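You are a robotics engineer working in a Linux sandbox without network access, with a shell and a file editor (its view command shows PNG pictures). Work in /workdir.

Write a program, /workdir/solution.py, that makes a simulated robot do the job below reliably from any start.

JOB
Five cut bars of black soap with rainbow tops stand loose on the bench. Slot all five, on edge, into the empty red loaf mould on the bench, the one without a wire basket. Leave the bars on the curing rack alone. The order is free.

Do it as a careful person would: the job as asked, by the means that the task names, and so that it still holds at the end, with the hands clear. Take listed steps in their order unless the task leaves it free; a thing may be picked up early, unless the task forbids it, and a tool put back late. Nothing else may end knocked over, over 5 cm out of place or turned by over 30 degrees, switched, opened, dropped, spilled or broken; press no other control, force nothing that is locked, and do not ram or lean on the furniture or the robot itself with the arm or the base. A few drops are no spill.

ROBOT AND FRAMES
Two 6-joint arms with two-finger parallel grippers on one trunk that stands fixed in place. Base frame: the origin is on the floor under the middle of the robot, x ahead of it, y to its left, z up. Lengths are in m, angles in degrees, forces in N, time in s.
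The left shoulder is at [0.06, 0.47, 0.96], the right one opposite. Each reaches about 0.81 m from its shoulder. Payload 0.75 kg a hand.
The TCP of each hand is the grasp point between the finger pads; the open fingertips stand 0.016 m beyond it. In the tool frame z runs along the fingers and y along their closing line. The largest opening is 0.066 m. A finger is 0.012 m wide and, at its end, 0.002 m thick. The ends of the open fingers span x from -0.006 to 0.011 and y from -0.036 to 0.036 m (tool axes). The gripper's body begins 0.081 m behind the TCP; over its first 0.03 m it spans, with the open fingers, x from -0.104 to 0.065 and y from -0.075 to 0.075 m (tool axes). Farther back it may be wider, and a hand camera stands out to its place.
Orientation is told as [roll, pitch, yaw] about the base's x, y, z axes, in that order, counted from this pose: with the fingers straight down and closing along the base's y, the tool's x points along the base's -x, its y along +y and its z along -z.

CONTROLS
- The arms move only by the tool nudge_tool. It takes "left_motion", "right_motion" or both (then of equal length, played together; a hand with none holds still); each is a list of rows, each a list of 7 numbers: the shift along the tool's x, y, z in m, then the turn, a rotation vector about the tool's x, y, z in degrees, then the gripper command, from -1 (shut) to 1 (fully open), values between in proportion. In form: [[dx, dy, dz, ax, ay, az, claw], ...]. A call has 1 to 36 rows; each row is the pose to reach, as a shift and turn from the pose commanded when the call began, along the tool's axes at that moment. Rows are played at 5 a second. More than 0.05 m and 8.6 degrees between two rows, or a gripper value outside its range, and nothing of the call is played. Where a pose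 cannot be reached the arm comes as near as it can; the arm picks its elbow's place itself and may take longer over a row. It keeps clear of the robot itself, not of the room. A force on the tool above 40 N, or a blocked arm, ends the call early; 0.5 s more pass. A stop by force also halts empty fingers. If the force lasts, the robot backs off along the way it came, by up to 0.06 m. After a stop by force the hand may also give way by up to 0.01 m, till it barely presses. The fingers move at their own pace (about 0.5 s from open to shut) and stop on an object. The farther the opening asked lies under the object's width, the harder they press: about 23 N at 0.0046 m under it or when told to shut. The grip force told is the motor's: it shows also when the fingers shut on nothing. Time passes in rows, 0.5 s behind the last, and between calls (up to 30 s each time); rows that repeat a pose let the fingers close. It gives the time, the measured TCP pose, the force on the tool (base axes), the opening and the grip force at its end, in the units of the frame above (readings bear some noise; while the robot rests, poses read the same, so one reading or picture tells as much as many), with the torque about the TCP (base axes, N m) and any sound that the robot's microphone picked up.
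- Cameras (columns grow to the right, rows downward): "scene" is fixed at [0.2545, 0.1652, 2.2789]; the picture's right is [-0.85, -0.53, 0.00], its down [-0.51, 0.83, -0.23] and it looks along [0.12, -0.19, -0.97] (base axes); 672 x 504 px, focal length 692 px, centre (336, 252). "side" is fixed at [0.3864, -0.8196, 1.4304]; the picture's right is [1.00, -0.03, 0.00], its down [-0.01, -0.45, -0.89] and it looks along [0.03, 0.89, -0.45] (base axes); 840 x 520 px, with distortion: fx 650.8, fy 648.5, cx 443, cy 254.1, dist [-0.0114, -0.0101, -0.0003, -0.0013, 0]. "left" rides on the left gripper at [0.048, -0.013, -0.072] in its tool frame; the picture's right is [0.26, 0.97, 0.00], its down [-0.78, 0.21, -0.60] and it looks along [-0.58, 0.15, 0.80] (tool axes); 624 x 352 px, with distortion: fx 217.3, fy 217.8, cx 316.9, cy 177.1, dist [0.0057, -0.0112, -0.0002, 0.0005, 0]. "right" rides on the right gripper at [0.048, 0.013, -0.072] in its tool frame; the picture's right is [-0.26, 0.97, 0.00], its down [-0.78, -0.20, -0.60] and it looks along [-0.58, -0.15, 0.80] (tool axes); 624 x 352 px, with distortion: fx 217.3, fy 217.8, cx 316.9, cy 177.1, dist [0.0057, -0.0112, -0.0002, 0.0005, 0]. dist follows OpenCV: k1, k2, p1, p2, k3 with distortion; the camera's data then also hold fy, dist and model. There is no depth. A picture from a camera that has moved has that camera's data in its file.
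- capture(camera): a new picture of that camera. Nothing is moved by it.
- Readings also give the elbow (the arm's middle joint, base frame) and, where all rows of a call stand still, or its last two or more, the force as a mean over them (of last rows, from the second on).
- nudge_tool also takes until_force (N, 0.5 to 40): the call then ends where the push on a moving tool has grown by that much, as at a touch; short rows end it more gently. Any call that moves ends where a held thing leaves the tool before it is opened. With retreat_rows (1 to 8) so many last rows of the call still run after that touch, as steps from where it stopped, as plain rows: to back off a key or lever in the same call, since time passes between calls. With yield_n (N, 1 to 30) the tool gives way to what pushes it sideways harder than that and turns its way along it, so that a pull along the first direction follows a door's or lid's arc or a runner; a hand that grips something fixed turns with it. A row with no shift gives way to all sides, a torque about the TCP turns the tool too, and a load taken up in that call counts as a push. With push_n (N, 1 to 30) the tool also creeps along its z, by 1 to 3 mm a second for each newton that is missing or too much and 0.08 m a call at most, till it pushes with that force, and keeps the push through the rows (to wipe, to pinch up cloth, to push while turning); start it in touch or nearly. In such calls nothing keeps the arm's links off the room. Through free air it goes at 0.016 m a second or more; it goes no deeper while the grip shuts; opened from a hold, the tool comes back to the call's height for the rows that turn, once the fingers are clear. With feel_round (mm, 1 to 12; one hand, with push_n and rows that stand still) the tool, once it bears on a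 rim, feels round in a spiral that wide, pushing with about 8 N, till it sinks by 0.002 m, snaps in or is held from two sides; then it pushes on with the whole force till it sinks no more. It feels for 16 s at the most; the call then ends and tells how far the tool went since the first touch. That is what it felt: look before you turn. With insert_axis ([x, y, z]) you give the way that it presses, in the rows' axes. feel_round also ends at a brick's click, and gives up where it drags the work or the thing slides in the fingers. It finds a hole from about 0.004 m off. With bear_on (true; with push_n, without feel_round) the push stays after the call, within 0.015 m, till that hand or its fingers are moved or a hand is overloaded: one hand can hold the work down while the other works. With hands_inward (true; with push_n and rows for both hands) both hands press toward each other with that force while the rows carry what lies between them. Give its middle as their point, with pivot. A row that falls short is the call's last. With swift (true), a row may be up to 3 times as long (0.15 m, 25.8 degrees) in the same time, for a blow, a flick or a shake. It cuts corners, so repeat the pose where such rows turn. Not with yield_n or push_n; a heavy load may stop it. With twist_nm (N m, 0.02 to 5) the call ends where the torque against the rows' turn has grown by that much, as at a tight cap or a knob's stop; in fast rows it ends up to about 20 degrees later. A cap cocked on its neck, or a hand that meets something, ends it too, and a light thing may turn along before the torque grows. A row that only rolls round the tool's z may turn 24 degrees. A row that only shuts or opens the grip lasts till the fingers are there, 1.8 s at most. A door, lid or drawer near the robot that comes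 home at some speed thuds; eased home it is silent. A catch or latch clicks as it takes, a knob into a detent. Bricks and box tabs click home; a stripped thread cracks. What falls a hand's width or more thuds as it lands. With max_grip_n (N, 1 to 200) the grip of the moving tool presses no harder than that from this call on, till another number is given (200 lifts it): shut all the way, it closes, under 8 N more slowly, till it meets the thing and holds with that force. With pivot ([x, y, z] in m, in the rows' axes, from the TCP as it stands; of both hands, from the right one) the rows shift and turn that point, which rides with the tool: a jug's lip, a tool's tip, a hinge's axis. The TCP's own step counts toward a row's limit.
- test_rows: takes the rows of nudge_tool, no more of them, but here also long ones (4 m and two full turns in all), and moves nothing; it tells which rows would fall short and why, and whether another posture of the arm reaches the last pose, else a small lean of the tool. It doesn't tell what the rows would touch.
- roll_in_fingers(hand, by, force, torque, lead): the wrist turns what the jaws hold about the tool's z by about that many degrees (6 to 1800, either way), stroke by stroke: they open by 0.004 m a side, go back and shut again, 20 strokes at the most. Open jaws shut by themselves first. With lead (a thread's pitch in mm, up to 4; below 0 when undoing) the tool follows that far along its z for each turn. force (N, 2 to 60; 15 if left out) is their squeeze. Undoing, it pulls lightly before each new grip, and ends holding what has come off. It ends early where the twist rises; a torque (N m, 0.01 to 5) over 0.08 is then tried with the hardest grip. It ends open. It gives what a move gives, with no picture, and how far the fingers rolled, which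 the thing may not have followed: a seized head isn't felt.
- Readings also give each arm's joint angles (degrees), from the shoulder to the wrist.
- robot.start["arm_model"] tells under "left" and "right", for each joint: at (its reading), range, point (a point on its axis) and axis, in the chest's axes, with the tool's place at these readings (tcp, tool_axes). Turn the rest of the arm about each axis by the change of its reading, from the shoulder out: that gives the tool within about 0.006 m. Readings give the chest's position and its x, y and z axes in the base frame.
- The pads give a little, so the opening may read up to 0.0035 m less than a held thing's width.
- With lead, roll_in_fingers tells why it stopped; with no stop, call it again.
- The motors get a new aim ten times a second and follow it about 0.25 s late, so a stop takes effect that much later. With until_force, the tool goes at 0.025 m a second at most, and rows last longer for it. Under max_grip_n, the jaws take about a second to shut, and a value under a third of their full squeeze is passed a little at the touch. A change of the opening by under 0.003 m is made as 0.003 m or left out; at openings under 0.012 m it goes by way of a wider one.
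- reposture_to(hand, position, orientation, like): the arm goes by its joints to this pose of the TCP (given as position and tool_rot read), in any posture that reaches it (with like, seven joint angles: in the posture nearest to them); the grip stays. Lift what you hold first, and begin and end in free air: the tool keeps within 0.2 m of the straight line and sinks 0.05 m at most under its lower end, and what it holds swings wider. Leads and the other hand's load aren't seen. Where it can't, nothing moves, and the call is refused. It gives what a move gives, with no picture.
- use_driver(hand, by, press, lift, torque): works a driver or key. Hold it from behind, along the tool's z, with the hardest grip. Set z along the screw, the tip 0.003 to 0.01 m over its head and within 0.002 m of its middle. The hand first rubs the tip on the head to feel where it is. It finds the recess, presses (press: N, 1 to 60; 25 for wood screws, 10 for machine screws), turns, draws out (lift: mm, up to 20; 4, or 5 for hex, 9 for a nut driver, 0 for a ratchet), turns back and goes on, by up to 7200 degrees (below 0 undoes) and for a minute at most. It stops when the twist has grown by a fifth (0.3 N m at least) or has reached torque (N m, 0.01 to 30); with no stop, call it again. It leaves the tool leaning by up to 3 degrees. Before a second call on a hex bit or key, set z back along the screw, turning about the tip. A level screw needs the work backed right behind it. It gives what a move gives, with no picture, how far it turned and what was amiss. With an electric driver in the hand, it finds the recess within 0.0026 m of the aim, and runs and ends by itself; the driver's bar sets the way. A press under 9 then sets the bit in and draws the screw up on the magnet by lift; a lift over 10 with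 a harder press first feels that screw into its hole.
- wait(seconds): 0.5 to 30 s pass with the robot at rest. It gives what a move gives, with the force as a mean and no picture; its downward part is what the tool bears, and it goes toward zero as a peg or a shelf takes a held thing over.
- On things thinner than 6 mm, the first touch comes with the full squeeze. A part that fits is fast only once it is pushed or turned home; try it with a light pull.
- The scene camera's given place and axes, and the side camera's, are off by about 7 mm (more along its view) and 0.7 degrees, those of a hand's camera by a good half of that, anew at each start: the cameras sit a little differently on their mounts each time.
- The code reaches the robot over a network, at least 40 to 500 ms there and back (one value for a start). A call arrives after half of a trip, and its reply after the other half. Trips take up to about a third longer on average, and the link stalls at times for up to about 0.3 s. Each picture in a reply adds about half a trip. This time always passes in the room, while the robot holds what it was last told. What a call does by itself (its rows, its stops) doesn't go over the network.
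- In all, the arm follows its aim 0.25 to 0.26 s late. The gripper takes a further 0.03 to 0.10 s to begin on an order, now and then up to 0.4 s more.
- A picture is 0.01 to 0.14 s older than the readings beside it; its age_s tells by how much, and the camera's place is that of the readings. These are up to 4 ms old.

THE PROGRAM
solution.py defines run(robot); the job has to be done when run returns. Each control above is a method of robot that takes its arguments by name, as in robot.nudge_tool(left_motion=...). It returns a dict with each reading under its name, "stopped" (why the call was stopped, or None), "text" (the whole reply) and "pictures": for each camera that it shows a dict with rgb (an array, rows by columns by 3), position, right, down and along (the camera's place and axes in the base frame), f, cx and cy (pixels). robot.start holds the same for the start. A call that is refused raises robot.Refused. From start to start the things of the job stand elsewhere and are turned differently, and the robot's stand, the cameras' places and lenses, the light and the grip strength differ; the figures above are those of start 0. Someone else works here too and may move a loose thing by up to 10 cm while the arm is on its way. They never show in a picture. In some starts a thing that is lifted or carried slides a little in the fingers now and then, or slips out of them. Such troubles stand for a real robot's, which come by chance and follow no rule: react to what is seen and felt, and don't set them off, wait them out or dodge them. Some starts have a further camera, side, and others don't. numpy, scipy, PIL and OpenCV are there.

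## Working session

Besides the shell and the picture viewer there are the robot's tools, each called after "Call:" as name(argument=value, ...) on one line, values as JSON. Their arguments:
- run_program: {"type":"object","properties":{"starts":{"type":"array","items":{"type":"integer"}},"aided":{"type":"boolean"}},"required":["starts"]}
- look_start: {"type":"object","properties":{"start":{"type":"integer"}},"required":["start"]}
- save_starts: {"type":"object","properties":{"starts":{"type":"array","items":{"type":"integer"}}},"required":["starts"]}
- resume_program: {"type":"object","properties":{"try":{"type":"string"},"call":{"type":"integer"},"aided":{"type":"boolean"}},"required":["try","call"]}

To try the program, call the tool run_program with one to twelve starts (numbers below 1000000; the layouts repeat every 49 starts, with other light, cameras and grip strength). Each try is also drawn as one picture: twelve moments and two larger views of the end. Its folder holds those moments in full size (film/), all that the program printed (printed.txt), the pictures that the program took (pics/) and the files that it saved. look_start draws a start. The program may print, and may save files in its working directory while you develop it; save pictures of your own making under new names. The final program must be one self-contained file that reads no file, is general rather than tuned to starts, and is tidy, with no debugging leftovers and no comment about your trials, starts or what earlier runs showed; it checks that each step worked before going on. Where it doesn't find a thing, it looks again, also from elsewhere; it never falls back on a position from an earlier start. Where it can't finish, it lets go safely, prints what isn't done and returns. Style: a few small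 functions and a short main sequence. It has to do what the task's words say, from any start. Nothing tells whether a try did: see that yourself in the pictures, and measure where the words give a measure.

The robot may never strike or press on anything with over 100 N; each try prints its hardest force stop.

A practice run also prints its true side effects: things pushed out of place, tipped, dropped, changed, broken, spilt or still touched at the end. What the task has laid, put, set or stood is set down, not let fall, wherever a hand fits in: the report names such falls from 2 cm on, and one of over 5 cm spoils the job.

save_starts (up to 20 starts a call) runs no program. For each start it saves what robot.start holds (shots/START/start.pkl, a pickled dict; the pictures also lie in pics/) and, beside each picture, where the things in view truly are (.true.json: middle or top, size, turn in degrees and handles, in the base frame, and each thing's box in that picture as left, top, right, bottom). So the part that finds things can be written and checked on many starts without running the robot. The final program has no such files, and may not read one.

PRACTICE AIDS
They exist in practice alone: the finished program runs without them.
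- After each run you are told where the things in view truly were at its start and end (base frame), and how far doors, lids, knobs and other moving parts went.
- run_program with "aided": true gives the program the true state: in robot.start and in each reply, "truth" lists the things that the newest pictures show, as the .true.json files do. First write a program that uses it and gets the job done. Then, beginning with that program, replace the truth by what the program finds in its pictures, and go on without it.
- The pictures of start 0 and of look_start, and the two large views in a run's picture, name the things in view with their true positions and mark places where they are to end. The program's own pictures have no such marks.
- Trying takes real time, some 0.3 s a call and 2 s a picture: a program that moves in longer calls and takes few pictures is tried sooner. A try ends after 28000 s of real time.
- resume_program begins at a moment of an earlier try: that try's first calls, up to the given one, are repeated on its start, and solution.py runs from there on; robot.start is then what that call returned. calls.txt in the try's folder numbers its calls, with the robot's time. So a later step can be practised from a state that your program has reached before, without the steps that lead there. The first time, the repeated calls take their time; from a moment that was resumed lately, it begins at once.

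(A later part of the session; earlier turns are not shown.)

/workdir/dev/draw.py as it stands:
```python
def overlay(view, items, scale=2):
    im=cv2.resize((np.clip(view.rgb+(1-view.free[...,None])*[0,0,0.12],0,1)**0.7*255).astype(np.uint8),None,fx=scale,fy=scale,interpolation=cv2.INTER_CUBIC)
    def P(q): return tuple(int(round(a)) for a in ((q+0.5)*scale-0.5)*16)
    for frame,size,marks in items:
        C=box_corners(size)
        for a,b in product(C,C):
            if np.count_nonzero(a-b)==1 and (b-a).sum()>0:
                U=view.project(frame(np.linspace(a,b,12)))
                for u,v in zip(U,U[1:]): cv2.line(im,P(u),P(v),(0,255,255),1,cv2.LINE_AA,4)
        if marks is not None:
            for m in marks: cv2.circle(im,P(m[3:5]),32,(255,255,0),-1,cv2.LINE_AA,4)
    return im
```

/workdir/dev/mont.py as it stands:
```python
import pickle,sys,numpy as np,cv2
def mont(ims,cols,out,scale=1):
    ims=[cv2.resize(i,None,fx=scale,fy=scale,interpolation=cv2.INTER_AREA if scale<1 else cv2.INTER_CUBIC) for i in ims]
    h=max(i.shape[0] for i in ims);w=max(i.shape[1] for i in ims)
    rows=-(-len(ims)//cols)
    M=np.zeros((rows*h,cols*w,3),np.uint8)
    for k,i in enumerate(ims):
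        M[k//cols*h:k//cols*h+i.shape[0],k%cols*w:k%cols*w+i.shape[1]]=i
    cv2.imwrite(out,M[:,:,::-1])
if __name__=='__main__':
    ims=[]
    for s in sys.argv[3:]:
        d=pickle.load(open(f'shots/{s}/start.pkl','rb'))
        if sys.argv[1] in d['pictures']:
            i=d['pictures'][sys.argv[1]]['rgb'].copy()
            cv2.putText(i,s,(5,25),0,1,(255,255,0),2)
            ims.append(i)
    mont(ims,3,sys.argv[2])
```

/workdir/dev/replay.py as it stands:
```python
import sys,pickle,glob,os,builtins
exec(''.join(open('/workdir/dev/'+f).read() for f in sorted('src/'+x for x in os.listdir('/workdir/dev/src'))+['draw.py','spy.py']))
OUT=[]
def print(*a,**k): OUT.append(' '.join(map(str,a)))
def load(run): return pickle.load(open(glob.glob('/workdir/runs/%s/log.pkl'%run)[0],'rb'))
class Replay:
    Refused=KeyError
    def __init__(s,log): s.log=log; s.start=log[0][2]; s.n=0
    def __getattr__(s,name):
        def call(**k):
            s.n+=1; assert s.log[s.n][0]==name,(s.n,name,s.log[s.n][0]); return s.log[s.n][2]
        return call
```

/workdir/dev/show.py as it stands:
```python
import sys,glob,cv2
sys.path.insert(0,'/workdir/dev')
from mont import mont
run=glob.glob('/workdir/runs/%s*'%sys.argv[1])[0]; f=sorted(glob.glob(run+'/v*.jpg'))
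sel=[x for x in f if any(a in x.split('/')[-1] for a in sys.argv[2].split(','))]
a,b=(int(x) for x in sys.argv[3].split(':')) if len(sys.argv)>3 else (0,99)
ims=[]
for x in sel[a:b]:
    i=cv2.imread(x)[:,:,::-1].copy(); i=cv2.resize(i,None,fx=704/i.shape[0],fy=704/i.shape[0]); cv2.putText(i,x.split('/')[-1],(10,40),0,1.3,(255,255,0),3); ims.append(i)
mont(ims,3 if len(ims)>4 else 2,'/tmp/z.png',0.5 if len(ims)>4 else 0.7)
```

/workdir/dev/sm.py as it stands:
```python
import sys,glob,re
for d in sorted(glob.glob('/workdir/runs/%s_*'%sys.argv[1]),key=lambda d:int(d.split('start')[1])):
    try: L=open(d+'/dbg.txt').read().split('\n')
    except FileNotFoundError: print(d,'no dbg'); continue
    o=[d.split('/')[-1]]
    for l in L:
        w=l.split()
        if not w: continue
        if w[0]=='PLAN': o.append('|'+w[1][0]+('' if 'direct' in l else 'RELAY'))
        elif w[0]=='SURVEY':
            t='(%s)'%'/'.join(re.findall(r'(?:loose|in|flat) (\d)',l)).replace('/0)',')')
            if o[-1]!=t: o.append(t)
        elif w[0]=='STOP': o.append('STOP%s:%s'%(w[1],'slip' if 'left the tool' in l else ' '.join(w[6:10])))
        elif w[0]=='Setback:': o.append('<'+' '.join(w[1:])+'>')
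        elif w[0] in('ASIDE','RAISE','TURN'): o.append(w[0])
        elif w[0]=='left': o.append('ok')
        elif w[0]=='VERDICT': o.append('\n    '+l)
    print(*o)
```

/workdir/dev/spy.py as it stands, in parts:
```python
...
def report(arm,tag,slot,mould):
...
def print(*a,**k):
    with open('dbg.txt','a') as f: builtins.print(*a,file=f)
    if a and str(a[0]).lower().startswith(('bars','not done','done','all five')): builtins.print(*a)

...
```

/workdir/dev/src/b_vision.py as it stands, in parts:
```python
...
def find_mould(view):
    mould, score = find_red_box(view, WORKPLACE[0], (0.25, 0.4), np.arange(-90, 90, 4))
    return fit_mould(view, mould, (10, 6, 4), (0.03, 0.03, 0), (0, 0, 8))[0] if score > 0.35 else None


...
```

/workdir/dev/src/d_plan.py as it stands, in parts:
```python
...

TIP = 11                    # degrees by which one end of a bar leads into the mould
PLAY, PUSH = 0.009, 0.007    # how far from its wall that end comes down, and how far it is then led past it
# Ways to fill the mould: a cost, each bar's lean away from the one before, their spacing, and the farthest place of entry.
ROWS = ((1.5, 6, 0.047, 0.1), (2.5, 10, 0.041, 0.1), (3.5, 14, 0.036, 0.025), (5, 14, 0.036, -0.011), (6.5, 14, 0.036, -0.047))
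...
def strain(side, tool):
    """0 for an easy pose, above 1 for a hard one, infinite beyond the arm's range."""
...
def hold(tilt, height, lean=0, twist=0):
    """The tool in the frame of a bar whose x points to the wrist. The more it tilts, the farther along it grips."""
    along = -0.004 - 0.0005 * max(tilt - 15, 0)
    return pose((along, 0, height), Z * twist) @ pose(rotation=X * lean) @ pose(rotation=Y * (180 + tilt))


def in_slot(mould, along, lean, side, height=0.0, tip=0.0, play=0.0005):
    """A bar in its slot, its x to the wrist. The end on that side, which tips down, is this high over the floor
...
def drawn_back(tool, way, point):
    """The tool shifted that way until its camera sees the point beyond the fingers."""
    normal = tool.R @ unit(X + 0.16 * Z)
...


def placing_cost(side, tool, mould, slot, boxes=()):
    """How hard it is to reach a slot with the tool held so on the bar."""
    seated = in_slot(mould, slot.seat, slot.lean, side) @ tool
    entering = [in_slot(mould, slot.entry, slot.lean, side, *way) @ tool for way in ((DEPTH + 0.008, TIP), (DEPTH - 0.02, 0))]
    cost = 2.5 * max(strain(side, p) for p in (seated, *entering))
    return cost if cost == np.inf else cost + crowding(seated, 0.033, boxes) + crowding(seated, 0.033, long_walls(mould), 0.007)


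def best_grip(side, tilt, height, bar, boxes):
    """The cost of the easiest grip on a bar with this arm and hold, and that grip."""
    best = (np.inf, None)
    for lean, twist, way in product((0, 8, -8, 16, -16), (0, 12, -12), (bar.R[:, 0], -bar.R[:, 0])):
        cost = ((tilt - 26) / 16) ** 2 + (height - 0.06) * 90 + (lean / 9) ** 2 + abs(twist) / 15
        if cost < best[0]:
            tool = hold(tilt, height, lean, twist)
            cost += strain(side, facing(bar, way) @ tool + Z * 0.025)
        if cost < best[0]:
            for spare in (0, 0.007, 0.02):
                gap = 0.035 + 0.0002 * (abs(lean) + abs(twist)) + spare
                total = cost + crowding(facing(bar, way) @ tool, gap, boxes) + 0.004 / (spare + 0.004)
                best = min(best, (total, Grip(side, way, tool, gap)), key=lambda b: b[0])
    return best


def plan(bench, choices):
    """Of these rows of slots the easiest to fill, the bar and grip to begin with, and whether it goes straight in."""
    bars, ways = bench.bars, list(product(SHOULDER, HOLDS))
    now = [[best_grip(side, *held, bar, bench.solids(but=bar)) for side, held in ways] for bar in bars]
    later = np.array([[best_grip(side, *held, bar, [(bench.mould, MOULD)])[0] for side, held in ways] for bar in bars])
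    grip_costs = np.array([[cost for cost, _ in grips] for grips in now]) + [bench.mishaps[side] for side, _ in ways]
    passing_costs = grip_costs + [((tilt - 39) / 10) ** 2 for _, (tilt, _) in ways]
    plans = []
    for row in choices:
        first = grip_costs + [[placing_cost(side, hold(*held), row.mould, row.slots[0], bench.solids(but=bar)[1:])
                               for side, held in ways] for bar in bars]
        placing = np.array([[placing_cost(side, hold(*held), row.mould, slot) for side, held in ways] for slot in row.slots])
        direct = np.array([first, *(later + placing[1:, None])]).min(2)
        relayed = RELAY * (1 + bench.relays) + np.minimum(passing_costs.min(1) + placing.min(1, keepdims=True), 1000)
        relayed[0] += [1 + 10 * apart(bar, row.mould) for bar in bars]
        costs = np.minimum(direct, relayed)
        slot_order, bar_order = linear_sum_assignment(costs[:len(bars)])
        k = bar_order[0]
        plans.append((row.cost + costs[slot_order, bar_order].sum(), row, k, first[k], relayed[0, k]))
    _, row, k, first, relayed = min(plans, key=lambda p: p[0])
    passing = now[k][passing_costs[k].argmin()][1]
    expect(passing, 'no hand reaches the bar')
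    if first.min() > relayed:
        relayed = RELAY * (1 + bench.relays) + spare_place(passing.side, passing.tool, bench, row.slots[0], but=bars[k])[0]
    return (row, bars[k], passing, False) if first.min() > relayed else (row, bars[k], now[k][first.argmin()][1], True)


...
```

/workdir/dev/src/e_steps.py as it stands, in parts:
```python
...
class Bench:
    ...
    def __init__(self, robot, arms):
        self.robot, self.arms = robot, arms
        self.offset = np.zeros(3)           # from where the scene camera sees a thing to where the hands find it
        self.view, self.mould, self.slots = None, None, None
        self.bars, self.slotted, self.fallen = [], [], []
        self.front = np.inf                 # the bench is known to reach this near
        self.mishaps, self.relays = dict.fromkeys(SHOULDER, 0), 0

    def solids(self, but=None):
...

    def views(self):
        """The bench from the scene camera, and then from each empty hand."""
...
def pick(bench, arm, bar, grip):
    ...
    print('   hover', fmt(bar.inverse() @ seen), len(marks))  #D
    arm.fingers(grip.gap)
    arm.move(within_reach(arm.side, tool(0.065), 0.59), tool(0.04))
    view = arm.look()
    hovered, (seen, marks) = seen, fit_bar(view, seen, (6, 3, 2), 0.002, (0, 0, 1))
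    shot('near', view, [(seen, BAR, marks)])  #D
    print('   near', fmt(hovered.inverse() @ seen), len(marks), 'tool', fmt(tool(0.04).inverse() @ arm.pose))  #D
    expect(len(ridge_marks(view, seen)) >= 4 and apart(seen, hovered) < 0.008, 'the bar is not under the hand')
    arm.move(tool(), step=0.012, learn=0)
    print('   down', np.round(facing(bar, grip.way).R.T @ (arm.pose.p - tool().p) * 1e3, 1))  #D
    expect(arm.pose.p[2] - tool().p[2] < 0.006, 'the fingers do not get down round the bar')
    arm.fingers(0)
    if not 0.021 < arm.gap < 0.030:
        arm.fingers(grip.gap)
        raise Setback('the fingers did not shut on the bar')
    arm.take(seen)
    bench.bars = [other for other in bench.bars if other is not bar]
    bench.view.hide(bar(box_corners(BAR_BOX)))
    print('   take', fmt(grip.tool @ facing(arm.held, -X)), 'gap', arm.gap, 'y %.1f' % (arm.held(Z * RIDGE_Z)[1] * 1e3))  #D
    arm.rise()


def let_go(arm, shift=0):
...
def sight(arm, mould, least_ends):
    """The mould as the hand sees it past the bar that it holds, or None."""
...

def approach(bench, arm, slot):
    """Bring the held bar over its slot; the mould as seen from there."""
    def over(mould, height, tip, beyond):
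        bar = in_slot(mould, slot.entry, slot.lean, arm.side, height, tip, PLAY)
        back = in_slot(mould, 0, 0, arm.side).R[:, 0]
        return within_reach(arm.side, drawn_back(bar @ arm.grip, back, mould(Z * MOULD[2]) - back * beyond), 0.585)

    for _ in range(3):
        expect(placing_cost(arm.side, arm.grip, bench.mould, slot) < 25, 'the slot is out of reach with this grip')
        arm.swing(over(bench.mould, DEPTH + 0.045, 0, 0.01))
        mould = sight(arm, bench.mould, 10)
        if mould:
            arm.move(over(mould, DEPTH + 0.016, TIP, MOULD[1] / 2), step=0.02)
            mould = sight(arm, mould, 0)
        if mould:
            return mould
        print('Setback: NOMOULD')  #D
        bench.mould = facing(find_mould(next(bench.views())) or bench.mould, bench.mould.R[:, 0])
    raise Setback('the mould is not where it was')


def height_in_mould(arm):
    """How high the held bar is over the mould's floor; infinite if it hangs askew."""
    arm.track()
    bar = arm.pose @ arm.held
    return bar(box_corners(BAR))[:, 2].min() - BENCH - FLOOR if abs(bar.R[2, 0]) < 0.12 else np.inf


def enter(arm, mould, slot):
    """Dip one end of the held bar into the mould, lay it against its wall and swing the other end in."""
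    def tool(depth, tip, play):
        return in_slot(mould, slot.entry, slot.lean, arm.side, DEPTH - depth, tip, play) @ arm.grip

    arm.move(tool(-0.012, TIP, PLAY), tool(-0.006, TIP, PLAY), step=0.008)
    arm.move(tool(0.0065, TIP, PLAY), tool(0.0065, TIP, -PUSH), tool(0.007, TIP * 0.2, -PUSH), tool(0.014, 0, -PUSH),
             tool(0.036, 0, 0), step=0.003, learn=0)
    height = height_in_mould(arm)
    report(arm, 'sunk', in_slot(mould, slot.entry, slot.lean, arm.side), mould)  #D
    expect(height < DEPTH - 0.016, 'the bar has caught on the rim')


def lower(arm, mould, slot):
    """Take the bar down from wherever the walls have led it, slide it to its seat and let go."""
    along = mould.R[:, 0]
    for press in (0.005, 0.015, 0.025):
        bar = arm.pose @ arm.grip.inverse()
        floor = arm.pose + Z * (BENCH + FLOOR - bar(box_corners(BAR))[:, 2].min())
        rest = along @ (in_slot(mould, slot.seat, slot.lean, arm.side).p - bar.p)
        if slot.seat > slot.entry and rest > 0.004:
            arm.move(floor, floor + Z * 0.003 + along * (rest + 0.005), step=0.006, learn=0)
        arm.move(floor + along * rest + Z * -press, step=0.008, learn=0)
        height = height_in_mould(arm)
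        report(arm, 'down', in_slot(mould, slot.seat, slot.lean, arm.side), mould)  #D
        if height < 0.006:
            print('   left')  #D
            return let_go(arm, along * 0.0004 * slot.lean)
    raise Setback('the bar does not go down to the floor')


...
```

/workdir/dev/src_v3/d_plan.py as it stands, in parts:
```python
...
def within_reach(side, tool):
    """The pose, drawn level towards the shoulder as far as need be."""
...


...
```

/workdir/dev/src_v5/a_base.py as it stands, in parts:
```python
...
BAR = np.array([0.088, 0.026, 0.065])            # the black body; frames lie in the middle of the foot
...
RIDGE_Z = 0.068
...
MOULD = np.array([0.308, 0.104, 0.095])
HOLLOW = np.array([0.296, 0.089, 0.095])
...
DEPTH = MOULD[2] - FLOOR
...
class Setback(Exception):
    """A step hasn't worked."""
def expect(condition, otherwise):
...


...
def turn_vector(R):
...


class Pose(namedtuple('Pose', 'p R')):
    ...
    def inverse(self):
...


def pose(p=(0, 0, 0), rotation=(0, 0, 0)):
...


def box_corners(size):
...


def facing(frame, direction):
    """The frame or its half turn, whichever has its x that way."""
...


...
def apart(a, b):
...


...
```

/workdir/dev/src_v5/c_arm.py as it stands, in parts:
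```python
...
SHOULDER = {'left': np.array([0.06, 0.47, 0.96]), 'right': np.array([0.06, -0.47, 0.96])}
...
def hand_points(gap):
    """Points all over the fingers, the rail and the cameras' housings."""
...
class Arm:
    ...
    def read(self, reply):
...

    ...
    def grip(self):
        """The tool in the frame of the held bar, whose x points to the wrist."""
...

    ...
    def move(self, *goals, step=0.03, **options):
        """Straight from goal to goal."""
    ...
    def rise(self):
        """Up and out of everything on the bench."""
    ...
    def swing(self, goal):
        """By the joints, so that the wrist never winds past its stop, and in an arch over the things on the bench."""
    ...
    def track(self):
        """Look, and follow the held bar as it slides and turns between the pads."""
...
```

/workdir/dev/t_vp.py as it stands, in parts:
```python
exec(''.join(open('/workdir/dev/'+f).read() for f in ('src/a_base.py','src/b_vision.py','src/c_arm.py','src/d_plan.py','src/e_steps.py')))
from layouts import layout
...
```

```bash
cd /workdir/dev; cat > t_own.py <<'E'
exec(open('/workdir/dev/replay.py').read())
P=builtins.print
def hold2(tilt,height,lean,twist,d):
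    along=-0.004-0.0005*max(tilt-15,0)
    return pose((along,0,height-d),Z*twist)@pose(rotation=X*lean)@pose(Z*d,Y*(180+tilt))
for tilt,h in ((18,.06),(25,.068),(39,.068),(39,.06)):
  for lean,tw in ((0,0),(8,0),(16,0),(22,0),(16,12),(16,-12),(0,12)):
    o=[]
    for d in (0,0.012,0.02):
        gap=0.035+0.0002*(abs(lean)+abs(tw)); T=hold2(tilt,h,lean,tw,d); r=[]
        for sg in (1,-1):
            pts=np.array([(x0+(x1-x0)*u,sg*gap/2,z) for z in np.linspace(0.016,-0.02,19) for x0,x1 in [(-0.002-0.43*(0.016-z),0.011+0.22*(0.016-z))] for u in (0,.5,1)])
            q=T(pts); q=q[q[:,2]<0.070]; r.append((abs(q[:,1]).min()-0.013)*1e3)
        H=T(hand_points(gap)); H=H[H[:,2]<0.095]
        o.append('d%2d own %4.1f %4.1f out %4.1f'%(d*1e3,*r,(H[:,1].max()-0.013)*1e3))
    P(tilt,h,'%2d %3d'%(lean,tw),' | '.join(o))
E
python3 t_own.py
```

```text
18 0.06  0   0 d 0 own  4.5  4.5 out 32.0 | d12 own  4.5  4.5 out 32.0 | d20 own  4.5  4.5 out 32.0
18 0.06  8   0 d 0 own  4.1  2.9 out 26.3 | d12 own  2.5  4.6 out 24.6 | d20 own  1.4  5.7 out 23.5
18 0.06 16   0 d 0 own  4.1  1.0 out 21.1 | d12 own  0.8  4.3 out 17.8 | d20 own -1.7  6.5 out 15.6
18 0.06 22   0 d 0 own  4.3 -0.7 out 17.6 | d12 own -0.2  3.8 out 13.1 | d20 own -3.7  6.8 out 10.6
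18 0.06 16  12 d 0 own  2.0  2.5 out 27.7 | d12 own -1.2  5.7 out 24.5 | d20 own -3.4  7.8 out 22.3
18 0.06 16 -12 d 0 own  2.1 -0.3 out 19.0 | d12 own -1.1  2.9 out 15.8 | d20 own -3.3  5.1 out 13.6
18 0.06  0  12 d 0 own  2.1  1.4 out 40.1 | d12 own  2.1  1.4 out 40.1 | d20 own  2.1  1.4 out 40.1
25 0.068  0   0 d 0 own  4.5  4.5 out 32.0 | d12 own  4.5  4.5 out 32.0 | d20 own  4.5  4.5 out 32.0
25 0.068  8   0 d 0 own  5.2  3.0 out 25.0 | d12 own  3.5  4.7 out 23.4 | d20 own  2.4  5.8 out 22.3
25 0.068 16   0 d 0 own  6.4  1.1 out 21.0 | d12 own  3.1  4.4 out 17.7 | d20 own  0.9  6.6 out 15.5
25 0.068 22   0 d 0 own  7.5 -0.5 out 18.1 | d12 own  2.7  4.0 out 14.3 | d20 own -0.3  7.0 out 11.3
25 0.068 16  12 d 0 own  3.9  3.0 out 27.1 | d12 own  0.7  6.2 out 23.9 | d20 own -1.5  8.4 out 21.7
25 0.068 16 -12 d 0 own  5.4 -0.0 out 17.0 | d12 own  2.2  3.2 out 13.8 | d20 own  0.0  5.3 out 11.7
25 0.068  0  12 d 0 own  1.8  2.6 out 40.9 | d12 own  1.8  2.6 out 40.9 | d20 own  1.8  2.6 out 40.9
39 0.068  0   0 d 0 own  4.5  4.5 out 34.5 | d12 own  4.5  4.5 out 34.5 | d20 own  4.5  4.5 out 34.5
39 0.068  8   0 d 0 own  5.3  3.2 out 32.3 | d12 own  3.5  4.9 out 30.6 | d20 own  2.4  6.0 out 29.5
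39 0.068 16   0 d 0 own  6.3  1.6 out 26.0 | d12 own  3.0  4.9 out 22.7 | d20 own  0.8  7.1 out 22.1
39 0.068 22   0 d 0 own  7.7  0.1 out 22.7 | d12 own  2.8  4.6 out 18.2 | d20 own -0.5  7.6 out 16.4
39 0.068 16  12 d 0 own  3.7  1.9 out 39.4 | d12 own  0.2  5.1 out 36.1 | d20 own -2.0  7.3 out 34.0
39 0.068 16 -12 d 0 own  5.5  0.6 out 17.8 | d12 own  1.6  3.9 out 14.5 | d20 own -0.6  6.0 out 12.4
39 0.068  0  12 d 0 own  1.4  1.1 out 45.5 | d12 own  1.4  1.1 out 45.5 | d20 own  1.4  1.1 out 45.5
39 0.06  0   0 d 0 own  4.5  4.5 out 34.5 | d12 own  4.5  4.5 out 34.5 | d20 own  4.5  4.5 out 34.5
39 0.06  8   0 d 0 own  4.1  3.2 out 32.3 | d12 own  2.4  4.9 out 30.6 | d20 own  1.3  6.0 out 29.5
39 0.06 16   0 d 0 own  4.1  1.6 out 29.2 | d12 own  0.8  4.9 out 25.9 | d20 own -1.7  7.1 out 23.6
39 0.06 22   0 d 0 own  4.3  0.1 out 25.0 | d12 own -0.6  4.6 out 21.7 | d20 own -3.6  7.6 out 18.7
39 0.06 16  12 d 0 own  2.2  1.9 out 40.2 | d12 own -1.0  5.1 out 37.0 | d20 own -3.2  7.3 out 34.8
39 0.06 16 -12 d 0 own -0.6  0.6 out 18.5 | d12 own -3.8  3.9 out 15.3 | d20 own -6.0  6.0 out 13.1
39 0.06  0  12 d 0 own  1.4 -0.1 out 45.5 | d12 own  1.4 -0.1 out 45.5 | d20 own  1.4 -0.1 out 45.5
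```

```bash
cd /workdir/dev; python3 - <<'E'
p='src/d_plan.py'; s=open(p).read()
s=s.replace("""TIP = 11                    # degrees by which one end of a bar leads into the mould
PLAY, PUSH = 0.009, 0.007    # how far from its wall that end comes down, and how far it is then led past it
""","""TIP, LEAN = 11, 12          # degrees by which one end and one side of a bar lead into the mould
PLAY, PUSH = 0.008, 0.003   # how far from its wall that end comes down, and how far it is then led past it
""")
s=s.replace("""    return pose((along, 0, height), Z * twist) @ pose(rotation=X * lean) @ pose(rotation=Y * (180 + tilt))""",
"""    return pose((along, 0, 0.056), Z * twist) @ pose(rotation=X * lean) @ pose(Z * (height - 0.056), Y * (180 + tilt))""")
s=s.replace("""    entering = [in_slot(mould, slot.entry, slot.lean, side, *way) @ tool for way in ((DEPTH + 0.008, TIP), (DEPTH - 0.02, 0))]""",
"""    entering = [in_slot(mould, slot.entry, LEAN, side, *way) @ tool for way in ((DEPTH + 0.008, TIP), (DEPTH - 0.012, 0))]""")
s=s.replace("""def best_grip(side, tilt, height, bar, boxes):
    \"\"\"The cost of the easiest grip on a bar with this arm and hold, and that grip.\"\"\"""","""def best_grip(side, tilt, height, bar, boxes, failed=()):
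    \"\"\"The cost of the easiest grip on a bar with this arm and hold, and that grip. It shuns tool poses that have failed.\"\"\"""")
s=s.replace("product((0, 8, -8, 16, -16), (0, 12, -12)","product((0, 8, -8, 16, -16, 23, -23), (0, 12, -12)")
s=s.replace("""            cost += strain(side, facing(bar, way) @ tool + Z * 0.025)
""","""            cost += strain(side, facing(bar, way) @ tool + Z * 0.025) + 6 * likeness(facing(bar, way) @ tool, failed)
""")
s=s.replace("""def best_grip(""","""def likeness(tool, others):
    return sum(np.exp(-(apart(tool, o) / 0.03) ** 2 - (turn_vector(tool.R.T @ o.R) ** 2).sum() / 15 ** 2) for o in others)


def best_grip(""",1)
s=s.replace("best_grip(side, *held, bar, bench.solids(but=bar)) for","best_grip(side, *held, bar, bench.solids(but=bar), bench.failed) for")
open(p,'w').write(s)

p='src/e_steps.py'; s=open(p).read()
s=s.replace("        self.mishaps, self.relays = dict.fromkeys(SHOULDER, 0), 0\n","        self.mishaps, self.relays, self.failed = dict.fromkeys(SHOULDER, 0), 0, []\n")
s=s.replace("""    arm.move(tool(), step=0.012, learn=0)
""","""    bench.failed.append(tool())
    arm.move(tool(), step=0.012, learn=0)
""")
s=s.replace("""    bench.bars = [other for other in bench.bars if other is not bar]
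""","""    bench.failed.pop()
    bench.bars = [other for other in bench.bars if other is not bar]
""")
s=s.replace("""(arm.held(Z * RIDGE_Z)[1] * 1e3))  #D
    arm.rise()
""","""(arm.held(Z * RIDGE_Z)[1] * 1e3))  #D
    arm.move(arm.pose @ pose(arm.held.R[:, 2] * 0.02), learn=0)
    arm.rise()
""")
a=s.index("def approach("); b=s.index("def lower(")
s=s[:a]+'''def approach(bench, arm, slot):
    """Bring the held bar over its slot; the mould as seen from there."""
    def over(mould, along, height, tip, beyond):
        bar = in_slot(mould, along, LEAN, arm.side, DEPTH + height, tip, PLAY)
        back = in_slot(mould, 0, 0, arm.side).R[:, 0]
        return within_reach(arm.side, drawn_back(bar @ arm.grip, back, mould(Z * MOULD[2]) - back * beyond), 0.585)

    for along, height in ((0.4 * slot.entry, 0.045), (-0.02, 0.08), (slot.entry, 0.06)):
        expect(placing_cost(arm.side, arm.grip, bench.mould, slot) < 25, 'the slot is out of reach with this grip')
        arm.swing(over(bench.mould, along, height, 0, 0.01))
        mould = sight(arm, bench.mould, 10)
        if mould:
            arm.move(over(mould, slot.entry, 0.016, TIP, MOULD[1] / 2), step=0.02)
            mould = sight(arm, mould, 0)
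        if mould:
            return mould
        print('Setback: NOMOULD')  #D
        bench.mould = facing(find_mould(next(bench.views())) or bench.mould, bench.mould.R[:, 0])
    raise Setback('the mould is not where it was')


def ends(arm, mould, slot):
    """Look at the held bar: how deep in the mould its two ends are, and the play between the leading one and its wall."""
    arm.track()
    foot = (arm.pose @ arm.grip.inverse())(box_corners(BAR)[::2].reshape(2, 2, 3))
    far, near = in_slot(mould, slot.entry, 0, arm.side).inverse()(foot[[0, 1], foot[..., 2].argmin(1)])
    report(arm, 'ends %.0f %.0f play %.1f' % (1e3 * (DEPTH - near[2]), 1e3 * (DEPTH - far[2]), 1e3 * (HOLLOW[1] / 2 - near[0])), in_slot(mould, slot.entry, slot.lean, arm.side), mould)  #D
    return DEPTH - near[2], DEPTH - far[2], HOLLOW[1] / 2 - near[0]


def enter(arm, mould, slot):
    """Dip one end of the held bar into the mould, lay it against its wall and swing the other end in."""
    def tool(depth, tip, play, lean=LEAN):
        return in_slot(mould, slot.entry, lean, arm.side, DEPTH - depth, tip, play) @ arm.grip

    arm.move(tool(-0.012, TIP, PLAY), tool(-0.006, TIP, PLAY), step=0.008)
    arm.move(tool(0.0065, TIP, PLAY), tool(0.007, TIP * 0.8, -PUSH), step=0.003, learn=0)
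    near, far, play = ends(arm, mould, slot)
    for _ in range(3):
        expect(near > 0, 'the bar has landed on the rim')
        arm.move(tool(0.007, 3, play - PUSH), tool(0.017, 0, play - PUSH), step=0.003, learn=0)
        near, far, play = ends(arm, mould, slot)
        if min(near, far) > 0.008:
            return arm.move(tool(0.034, 0, play, slot.lean), step=0.008, learn=0)
    raise Setback('the bar has caught on the rim')


'''+s[b:]
s=s.replace("""        height = height_in_mould(arm)
        report(arm, 'down', in_slot(mould, slot.seat, slot.lean, arm.side), mould)  #D
        if height < 0.006:
""","""        if min(ends(arm, mould, slot)[:2]) > DEPTH - 0.008:
""")
open(p,'w').write(s)
E
python3 - <<'E'
import numpy as np
from itertools import product
print((np.array(list(product((-.5,.5),(-.5,.5),(0,1)))))[::2].reshape(2,2,3))
E
python3 t_plan.py 21 36 26 14 41 | cut -c1-120; ./build.sh
```

```text
[[[-0.5 -0.5  0. ]
  [-0.5  0.5  0. ]]

 [[ 0.5 -0.5  0. ]
  [ 0.5  0.5  0. ]]]
21 6/94|r39|r25|r25/-8|l39h/16 c2|l32 4s
36 6/94|l45h c0 s2|l39|l25|l25|r45 p2 3s
26 10/76|r39h|r32|r25|l45h/8 p2|l39 3s
14 6/94|l39|l32|l25/-8 c3 s2|r45h|r32 3s
41 14/25|r32|r32/-8|r25|l39h p2|l32/-16 s2 4s
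1069 ../solution.py
```

Call:
run_program(starts=[21,38,34,36], aided=true)

```text
start 21: the program ran to its end; ended at 496 s after 215 calls; force stops 0; side effects: none; picture: runs/036_start21/film.png
truly, at the start (base frame, m): bar of rainbow soap middle [0.25, 0.245, 0.936], turned -68.0 degrees; spare mould top [0.385, -0.05, 0.906], turned 0.0 degrees; bar of rainbow soap middle [0.368, -0.303, 0.936], turned -172.0 degrees; bar of rainbow soap middle [0.411, 0.031, 0.936], turned -5.0 degrees; bar of rainbow soap middle [0.341, -0.204, 0.936], turned 76.0 degrees; bar of rainbow soap middle [0.533, -0.15, 0.936], turned -174.0 degrees; empty loaf mould middle [0.385, -0.05, 0.947], turned 0.0 degrees; pink spatula spoon middle [0.562, 0.208, 0.904], turned -47.0 degrees
truly, at the end (base frame, m): bar of rainbow soap middle [0.29, -0.05, 0.942], turned 88.0 degrees; bar of rainbow soap middle [0.433, -0.055, 0.942], turned -92.0 degrees; bar of rainbow soap middle [0.337, -0.052, 0.942], turned -92.0 degrees; bar of rainbow soap middle [0.481, -0.056, 0.942], turned 88.0 degrees; bar of rainbow soap middle [0.394, -0.054, 0.942], turned -92.0 degrees; soap trimming middle [0.373, -0.874, 0.906], turned -18.0 degrees; soap trimming middle [0.403, -0.831, 0.904], turned -65.0 degrees; lid middle [0.3, -1.055, 1.106], turned -110.0 degrees; soap trimming middle [0.401, -0.917, 0.904], turned 29.0 degrees; washing-up liquid middle [0.3, -1.055, 1.006], turned -110.0 degrees; soap trimming middle [0.368, -0.963, 0.905], turned 76.0 degrees; sponge middle [0.555, -0.79, 0.916]
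truly, parts that move: kitchen scale tare button slides from 0 (shut) to 2 (open) mm: -0 at the start, -0 to -0 on the way, -0 at the end; dial turns from 0 (shut) to 355 (open) degrees: 0 at the start, 0 to 0 on the way, 0 at the end; microwave door turns from 0 (shut) to 100 (open) degrees: 0 at the start, 0 to 0 on the way, 0 at the end; top left drawer unit drawer slides from 0 (shut) to 475 (open) mm: 0 at the start, 0 to 0 on the way, 0 at the end
bars in the mould: 5

start 38: the program ran to its end; ended at 523 s after 227 calls; force stops 0; side effects: none; picture: runs/036_start38/film.png
truly, at the start (base frame, m): bar of rainbow soap middle [0.351, 0.137, 0.936], turned -108.0 degrees; spare mould top [0.491, -0.028, 0.906], turned 15.0 degrees; bar of rainbow soap middle [0.395, -0.166, 0.936], turned 175.0 degrees; bar of rainbow soap middle [0.487, 0.238, 0.936], turned 89.0 degrees; bar of rainbow soap middle [0.325, -0.311, 0.936], turned 158.0 degrees; bar of rainbow soap middle [0.524, -0.222, 0.936], turned -7.0 degrees; empty loaf mould middle [0.491, -0.028, 0.947], turned 15.0 degrees; pink spatula spoon middle [0.612, 0.208, 0.904], turned -47.0 degrees
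truly, at the end (base frame, m): bar of rainbow soap middle [0.447, -0.041, 0.942], turned -75.0 degrees; bar of rainbow soap middle [0.481, -0.032, 0.942], turned 106.0 degrees; bar of rainbow soap middle [0.4, -0.055, 0.942], turned 105.0 degrees; bar of rainbow soap middle [0.531, -0.018, 0.942], turned -74.0 degrees; bar of rainbow soap middle [0.506, -0.025, 0.942], turned 106.0 degrees; batch card middle [0.355, 0.945, 0.9], turned 0.0 degrees; rubber stamp middle [0.49, 0.945, 0.939], turned -90.0 degrees; key of the stick blender middle [0.595, 0.66, 1.208], slid to -0.0 (shut 0.0, open 0.003)
truly, parts that move: key of the stick blender slides from 0 (shut) to 3 (open) mm: -0 at the start, -0 to -0 on the way, -0 at the end; dial turns from 0 (shut) to 355 (open) degrees: 0 at the start, 0 to 0 on the way, 0 at the end; top left drawer unit drawer slides from 0 (shut) to 475 (open) mm: 0 at the start, 0 to 0 on the way, 0 at the end; top right drawer unit drawer slides from 0 (shut) to 475 (open) mm: 0 at the start, 0 to 0 on the way, 0 at the end; kitchen scale tare button slides from 0 (shut) to 2 (open) mm: -0 at the start, -0 to -0 on the way, -0 at the end; trigger of the thermometer slides from 0 (shut) to 5 (open) mm: -0 at the start, -0 to -0 on the way, -0 at the end; microwave door turns from 0 (shut) to 100 (open) degrees: 0 at the start, 0 to 0 on the way, 0 at the end
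bars in the mould: 5

start 34: the program ran to its end; ended at 705 s after 327 calls; force stops 1, the hardest at 53 N; side effects: spare mould was pushed out of place; rainbow bar is still touched; spare mould is still touched; picture: runs/036_start34/film.png
truly, at the start (base frame, m): bar of rainbow soap middle [0.364, 0.201, 0.936], turned 157.0 degrees; spare mould top [0.485, 0.1, 0.906], turned 0.0 degrees; bar of rainbow soap middle [0.417, -0.175, 0.936], turned -52.0 degrees; bar of rainbow soap middle [0.496, 0.32, 0.936], turned -145.0 degrees; bar of rainbow soap middle [0.445, -0.051, 0.936], turned -171.0 degrees; bar of rainbow soap middle [0.548, -0.025, 0.936], turned 59.0 degrees; empty loaf mould middle [0.485, 0.1, 0.947], turned 0.0 degrees
truly, at the end (base frame, m): bar of rainbow soap middle [0.383, 0.206, 0.936], turned -167.0 degrees; spare mould top [0.481, 0.162, 0.906], turned 13.0 degrees; bar of rainbow soap middle [0.434, 0.151, 0.943], turned -77.0 degrees; bar of rainbow soap middle [0.504, 0.168, 0.942], turned 103.0 degrees; bar of rainbow soap middle [0.541, 0.177, 0.942], turned 103.0 degrees; bar of rainbow soap middle [0.468, 0.16, 0.943], turned 103.0 degrees; empty loaf mould middle [0.481, 0.162, 0.947], turned 13.0 degrees; lid middle [0.4, -0.905, 1.106], turned -110.0 degrees; washing-up liquid middle [0.4, -0.905, 1.006], turned -110.0 degrees; pink spatula spoon middle [0.662, 0.358, 0.904], turned -47.0 degrees; soap trimming middle [0.473, -0.724, 0.906], turned -18.0 degrees; soap trimming middle [0.501, -0.767, 0.904], turned 29.0 degrees; kitchen scale tare button middle [0.674, 0.47, 0.919], slid to -0.0 (shut 0.0, open 0.002); soap trimming middle [0.502, -0.681, 0.904], turned -65.0 degrees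; wire basket middle [0.814, 0.102, 0.957], turned -79.0 degrees; rainbow soap loaf middle [0.815, 0.099, 0.952]
truly, parts that move: key of the stick blender slides from 0 (shut) to 3 (open) mm: -0 at the start, -0 to -0 on the way, -0 at the end; top right drawer unit drawer slides from 0 (shut) to 475 (open) mm: 0 at the start, 0 to 0 on the way, 0 at the end; kitchen scale tare button slides from 0 (shut) to 2 (open) mm: -0 at the start, -0 to -0 on the way, -0 at the end; microwave door turns from 0 (shut) to 100 (open) degrees: 0 at the start, 0 to 0 on the way, 0 at the end; top left drawer unit drawer slides from 0 (shut) to 475 (open) mm: 0 at the start, 0 to 0 on the way, 0 at the end; trigger of the thermometer slides from 0 (shut) to 5 (open) mm: -0 at the start, -0 to -0 on the way, -0 at the end; dial turns from 0 (shut) to 355 (open) degrees: 0 at the start, 0 to 0 on the way, 0 at the end
bars in the mould: 4

start 36: the program ran to its end; ended at 726 s after 303 calls; force stops 0; side effects: rainbow bar was dropped, not set down; picture: runs/036_start36/film.png
truly, at the start (base frame, m): bar of rainbow soap middle [0.247, 0.166, 0.936], turned 106.0 degrees; spare mould top [0.449, 0.101, 0.906], turned -176.0 degrees; bar of rainbow soap middle [0.244, -0.12, 0.936], turned 110.0 degrees; bar of rainbow soap middle [0.292, 0.336, 0.936], turned -35.0 degrees; bar of rainbow soap middle [0.446, -0.042, 0.936], turned -10.0 degrees; bar of rainbow soap middle [0.522, -0.129, 0.936], turned -24.0 degrees; empty loaf mould middle [0.449, 0.101, 0.947], turned -176.0 degrees; pink spatula spoon middle [0.562, 0.308, 0.904], turned -47.0 degrees; kitchen scale tare button middle [0.574, 0.42, 0.919], slid to -0.0 (shut 0.0, open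 0.002)
truly, at the end (base frame, m): bar of rainbow soap middle [0.219, -0.026, 0.082], turned -21.0 degrees; spare mould top [0.449, 0.102, 0.906], turned -176.0 degrees; bar of rainbow soap middle [0.497, 0.106, 0.942], turned 94.0 degrees; bar of rainbow soap middle [0.45, 0.103, 0.942], turned 94.0 degrees; bar of rainbow soap middle [0.542, 0.109, 0.942], turned -86.0 degrees; bar of rainbow soap middle [0.405, 0.099, 0.942], turned 93.0 degrees; washing-up liquid middle [0.3, -0.955, 1.006], turned -110.0 degrees; soap trimming middle [0.373, -0.774, 0.906], turned -18.0 degrees; soap trimming middle [0.368, -0.863, 0.905], turned 76.0 degrees; soap trimming middle [0.403, -0.731, 0.904], turned -65.0 degrees; soap trimming middle [0.401, -0.817, 0.904], turned 29.0 degrees; batch card middle [0.305, 1.045, 0.9], turned 0.0 degrees; key of the stick blender middle [0.545, 0.76, 1.208], slid to -0.0 (shut 0.0, open 0.003); stick blender middle [0.57, 0.76, 1.07], turned -90.0 degrees; rubber stamp middle [0.44, 1.045, 0.939], turned -90.0 degrees
truly, parts that move: kitchen scale tare button slides from 0 (shut) to 2 (open) mm: -0 at the start, -0 to -0 on the way, -0 at the end; key of the stick blender slides from 0 (shut) to 3 (open) mm: -0 at the start, -0 to -0 on the way, -0 at the end; dial turns from 0 (shut) to 355 (open) degrees: 0 at the start, 0 to 0 on the way, 0 at the end; microwave door turns from 0 (shut) to 100 (open) degrees: 0 at the start, 0 to 0 on the way, 0 at the end; hot plate stir dial turns from 0 (shut) to 180 (open) degrees: 0 at the start, 0 to 0 on the way, 0 at the end
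bars in the mould: 4
```

```bash
cd /workdir/dev; python3 sm.py 036 | cut -c1-600; for s in 34 36; do echo == $s; grep -v "^   cal\|track\|errors\|hover\|near\|fingers [lr]" ../runs/036_start$s/dbg.txt | cut -c1-175 | sed 's/true along/T/; s/across //' | awk '/SURVEY/{n++} n>=5' | head -42; done
```

```text
036_start21 (5/0/0) |r ok (4/1/0) |r ok (3/2/0) |r ok (2/3/0) |l <the bar has caught on the rim> ok (1/4/0) |l ok (0/5/0) 
    VERDICT in-48/0/0 in-95/0/0 in48/0/0 in8/0/0 in96/0/0 mould moved [ 0. -4.] -2.0
036_start34 (5/0/0) |l STOP45:slip <the bar has slipped out> (5/0/0) |rRELAY ASIDE (5/0/0) |l ok (4/1/0) |l ok (3/2/0) |l ok (2/3/0) |l <the fingers do not get down round the bar> (2/3/0) |l <the fingers do not get down round the bar> (2/3/0) |rRELAY ASIDE (2/3/0) |l ok (1/4/0) |l <the fingers do not get down round the bar> (1/4/0) |l <the fingers do not get down round the bar> (1/4/0) |l <the fingers do not get down round the bar> (1/4/0) |l STOP302:(left hand): the force <the fingers do not get down round the bar> (1/4/0) |l <the fingers do not get down round the bar> (1/4/0) |l <the fingers
    VERDICT OUT[0.383, 0.206, 0.936]/0 in-13/0/0 in-48/0/0 in23/0/0 in61/0/0 mould moved [-4. 62.] 13.0
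036_start36 (5/0/0) |l ok (4/1/0) |l ok (3/2/0) |l STOP120:slip <the bar has slipped out> (2/2/0) |l ok (1/3/0) |rRELAY ASIDE (1/3/0) |l ok (0/4/0) 
    VERDICT OUT[0.219, -0.026, 0.082]/180 in-1/0/0 in-48/0/0 in-93/0/0 in44/0/0 mould moved [0. 1.] 0.0
036_start38 (5/0/0) |r ok (4/1/0) |r ok (3/2/0) |r ok (2/3/0) |lRELAY ASIDE (2/3/0) |r ok (1/4/0) |l ok (0/5/0) 
    VERDICT in-10/0/0 in-45/0/0 in-94/0/0 in15/0/0 in41/0/0 mould moved [ 0. -1.] 0.0
== 34
SURVEY call 75 loose 5 in 0 flat 0 at []
 PLAN left bar [ 0.442 -0.052] grip [-16.7 -3.2 67.5 | 19.3 36.9 -6.0] gap 0.061 slot [ 0.025  0.061 14.     0.036] direct
   down [0.1 0.4 1. ]
   take [0.8 12.1 0.6 | 16.1 -0.5 -11.7] gap 0.0283 y -0.6
   high [0.0 -0.1 1.7 | 0.1 -0.0 0.4] 65/45
   low [-0.7 0.3 0.8 | 0.0 0.3 -0.2] 63/42
     ends 10 -9 play 4.2 est [-2.3 -19.9 86.0 | 1.6 12.7 1.7] T 15 7 z 89 tilt 21 yaw 1 M [0.485, 0.1, 0.947] 0.0
     ends 20 18 play 2.1 est [-1.6 -16.3 67.5 | 2.0 1.5 0.1] T 16 0 z 71 tilt 15 yaw 1 M [0.485, 0.1, 0.947] 0.0
     ends 90 88 play 2.3 est [-1.8 -37.2 -9.0 | -1.1 0.8 0.2] T 52 0 z 2 tilt 17 yaw 1 M [0.485, 0.1, 0.947] 0.0
   left
SURVEY call 111 loose 4 in 1 flat 0 at [64]
 PLAN left bar [0.49  0.311] grip [-12.5 0.0 60.0 | 0.0 32.0 0.0] gap 0.055 slot [ 0.025  0.025 14.     0.036] direct
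   down [-0.3 -0.2  0.9]
   take [-0.1 0.7 -0.5 | 0.2 -0.1 -0.3] gap 0.0255 y 0.5
   high [-0.5 -0.1 1.8 | 0.1 0.1 0.3] 69/49
   low [-0.8 0.1 0.4 | 0.1 0.3 -0.2] 62/37
     ends 8 -8 play 1.9 est [-0.4 -19.7 86.0 | 2.0 10.5 1.6] T 15 6 z 88 tilt 17 yaw -1 M [0.485, 0.1, 0.948] 0.0
     ends 19 16 play 0.6 est [-0.1 -17.0 69.0 | 2.1 1.6 -0.0] T 17 1 z 71 tilt 13 yaw 0 M [0.485, 0.1, 0.947] 0.0
     ends 88 89 play -0.3 est [0.9 -1.5 0.5 | -0.7 -0.9 0.2] T 16 0 z 2 tilt 14 yaw 0 M [0.485, 0.1, 0.947] 0.0
   left
SURVEY call 145 loose 3 in 2 flat 0 at [26 64]
 PLAN left bar [ 0.352 -0.04 ] grip [-9.0 1.7 67.9 | -7.9 25.0 -1.7] gap 0.057 slot [-1.1e-02 -1.1e-02  1.4e+01  3.6e-02] direct
   down [-0.5  0.1  1.3]
   take [1.0 -7.6 0.1 | -7.8 -0.4 0.0] gap 0.0263 y 0.1
   high [-0.0 0.2 1.4 | 0.3 0.3 0.1] 79/40
   low [-1.3 0.8 0.4 | 0.2 0.2 0.0] 64/36
     ends 9 -8 play 2.3 est [-0.5 -20.2 85.9 | 2.1 11.0 2.2] T -20 6 z 88 tilt 16 yaw 0 M [0.485, 0.101, 0.948] 0.0
     ends 18 14 play 1.6 est [-1.0 -17.4 70.3 | 2.1 2.3 0.2] T -18 1 z 72 tilt 12 yaw 0 M [0.485, 0.101, 0.947] 0.0
     ends 87 87 play 0.5 est [0.0 -2.6 1.1 | -0.5 -0.0 0.2] T -19 0 z 2 tilt 13 yaw 0 M [0.485, 0.101, 0.947] 0.0
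   left
SURVEY call 177 loose 2 in 3 flat 0 at [-9 26 64]
 PLAN left bar [0.382 0.165] grip [-4.0 -4.7 67.0 | 22.9 11.8 2.4] gap 0.040 slot [-0.047 -0.047 14.     0.036] direct
   down [-1.7  1.2 16. ]
Setback: the fingers do not get down round the bar
SURVEY call 191 loose 2 in 3 flat 0 at [-9 27 64]
 PLAN left bar [0.381 0.165] grip [-4.0 4.7 67.0 | -22.9 11.8 -2.4] gap 0.040 slot [-0.047 -0.047 14.     0.036] direct
   down [-0.1  1.7 11.5]
Setback: the fingers do not get down round the bar
SURVEY call 203 loose 2 in 3 flat 0 at [-9 26 63]
   spare cost 2.3
 PLAN right bar [ 0.414 -0.175] grip [-12.5 0.0 60.0 | 0.0 32.0 0.0] gap 0.055 slot [-0.047 -0.047 14.     0.036] RELAY
   down [-0.1  1.9 -0.2]
== 36
SURVEY call 109 loose 3 in 2 flat 0 at [52 97]
 PLAN left bar [0.245 0.165] grip [-9.0 0.0 60.0 | 0.0 25.0 0.0] gap 0.055 slot [0.    0.    6.    0.047] direct
   down [-0.9  0.  -0.2]
   take [1.0 0.5 0.7 | 0.0 -0.3 -0.3] gap 0.0256 y 0.4
   STOP 120 stopped in row 5 (left hand): the held thing left the tool; the commanded pose is now the measured one
   TEXT 120 heard: thud, thud stopped in row 5 (left hand): the held thing left the tool; the commanded pose is now the measured one
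Setback: the bar has slipped out
SURVEY call 149 loose 2 in 2 flat 0 at [52 97]
 PLAN left bar [0.288 0.336] grip [-9.0 0.0 60.0 | 0.0 25.0 0.0] gap 0.055 slot [0.    0.    6.    0.047] direct
   down [-1.2 -0.6 -0.5]
   take [1.8 1.0 1.2 | 0.3 -0.3 0.2] gap 0.0256 y 0.7
   high [-0.5 -0.3 0.1 | 0.5 -0.3 -0.3] 65/38
   low [0.7 0.4 -0.0 | 0.3 -0.1 -0.1] 46/35
     ends 7 -9 play -0.6 est [2.2 -8.2 90.7 | -6.1 10.3 1.4] T -7 8 z 90 tilt 18 yaw -1 M [0.449, 0.102, 0.948] -176.0
     ends 12 8 play -1.1 est [1.7 -8.8 79.6 | -6.5 2.6 0.2] T -5 2 z 79 tilt 14 yaw -1 M [0.449, 0.102, 0.947] -176.0
     ends 85 90 play -2.8 est [3.5 0.0 1.5 | -0.2 -3.1 0.5] T -2 0 z 1 tilt 6 yaw 0 M [0.449, 0.102, 0.947] -176.0
   left
SURVEY call 201 loose 1 in 3 flat 0 at [ 3 52 97]
   spare cost 0.2
 PLAN right bar [ 0.525 -0.132] grip [-16.0 0.0 60.0 | -4.1 38.9 11.5] gap 0.057 slot [-0.047 -0.047  6.     0.047] RELAY
   down [ 2.  -2.5  2.9]
   take [-0.9 3.0 -1.4 | 0.0 0.1 12.0] gap 0.0256 y -0.3
   spare cost 0.2
   ASIDE [306.3 -40.0 900.0 | 0.0 0.0 -45.0]
SURVEY call 247 loose 1 in 3 flat 0 at [ 4 52 98]
 PLAN left bar [ 0.304 -0.04 ] grip [-9.0 0.0 60.0 | 0.0 25.0 0.0] gap 0.055 slot [-0.047 -0.047  6.     0.047] direct
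   down [-0.7 -0.8  0.2]
   take [0.6 0.7 0.2 | 0.0 -0.2 0.2] gap 0.0256 y 0.7
   high [0.1 -0.6 0.4 | 0.4 -0.3 -0.6] 60/37
   low [0.6 0.5 0.0 | 0.2 -0.1 -0.2] 40/34
     ends 7 -10 play 2.5 est [-0.6 -7.8 91.5 | -6.0 11.6 1.4] T -54 7 z 89 tilt 17 yaw -1 M [0.449, 0.102, 0.948] -176.0
     ends 18 14 play 1.8 est [-1.2 -7.6 74.0 | -5.9 2.5 -0.1] T -53 2 z 72 tilt 12 yaw 0 M [0.449, 0.102, 0.947] -176.0
     ends 86 87 play 0.5 est [0.2 -3.5 2.1 | -0.4 -0.6 0.6] T -47 0 z 0 tilt 4 yaw 0 M [0.449, 0.102, 0.947] -176.0
   left
SURVEY call 303 loose 0 in 4 flat 0 at [-43   3  52  98]
bars in the mould: 4
VERDICT OUT[0.219, -0.026, 0.082]/180 in-1/0/0 in-48/0/0 in-93/0/0 in44/0/0 mould moved [0. 1.] 0.0
```

```bash
cd /workdir/dev; cat > t_slips.py <<'E'
import pickle,glob,numpy as np,sys
seen=set()
for f in sorted(glob.glob('/workdir/runs/*/log.pkl')):
    try: L=pickle.load(open(f,'rb'))
    except Exception: continue
    for i,(n,k,r) in enumerate(L):
        if r.get('stopped') and 'left the tool' in r['stopped']:
            side='left' if 'left hand' in r['stopped'] else 'right'
            p=np.array(r[side+'_position'])
            after=None
            for n2,k2,r2 in L[i+1:]:
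                if n2=='capture' and k2['camera']=='scene' and 'truth' in r2: after=r2['truth']; break
            m=[t for t in (after or []) if t['name']=='empty loaf mould']
            B=[t for t in (after or []) if t['name']=='bar of rainbow soap']
            b=min(B,key=lambda t:np.linalg.norm(np.array(t['centre'])[:2]-p[:2])) if B else None
            odd=[(t['centre'],t['tilt']) for t in B if t['tilt']>3]
            print(f.split('/')[3],i,side,np.round(p,3),'n',len(B),'nearest',b and (b['centre'],b['tilt']),'odd',odd,'M',m and m[0]['centre'][:2])
E
python3 t_slips.py | cut -c1-220; python3 show.py 036_start34 scene 5:14
```

```text
013_start0 108 left [0.415 0.254 1.074] n 5 nearest ([0.427, 0.266, 0.936], 0) odd [([0.004, -0.27, 0.038], 90), ([-0.148, -0.281, 0.013], 90)] M []
013_start0 141 right [ 0.417 -0.166  1.084] n 5 nearest ([0.402, -0.051, 0.942], 0) odd [([0.289, 0.152, 0.013], 90), ([0.422, -0.523, 0.013], 90), ([0.004, -0.272, 0.038], 90), ([-0.148, -0.281, 0.013], 90)] M []
013_start1 278 right [ 0.362 -0.048  1.061] n 5 nearest ([0.404, -0.045, 0.936], 0) odd [([0.315, -0.251, 1.008], 90)] M []
013_start3 115 left [0.392 0.208 1.099] n 5 nearest ([0.289, 0.259, 0.936], 0) odd [([0.582, 0.242, 0.921], 96)] M []
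015_start3 9 left [0.396 0.224 1.113] n 0 nearest None odd [] M []
016_start3 2 left [0.394 0.224 1.06 ] n 0 nearest None odd [] M []
032_start43 38 left [0.319 0.334 1.048] n 5 nearest ([0.312, 0.323, 0.936], 0) odd [] M []
034_start0 111 right [ 0.551 -0.252  1.107] n 5 nearest ([0.504, -0.13, 0.944], 90) odd [([0.504, -0.13, 0.944], 90)] M []
036_start34 45 left [0.376 0.194 1.064] n 5 nearest ([0.385, 0.169, 0.936], 0) odd [] M []
036_start36 120 left [0.252 0.153 1.056] n 5 nearest ([0.219, -0.026, 0.082], 180) odd [([0.219, -0.026, 0.082], 180)] M []
```

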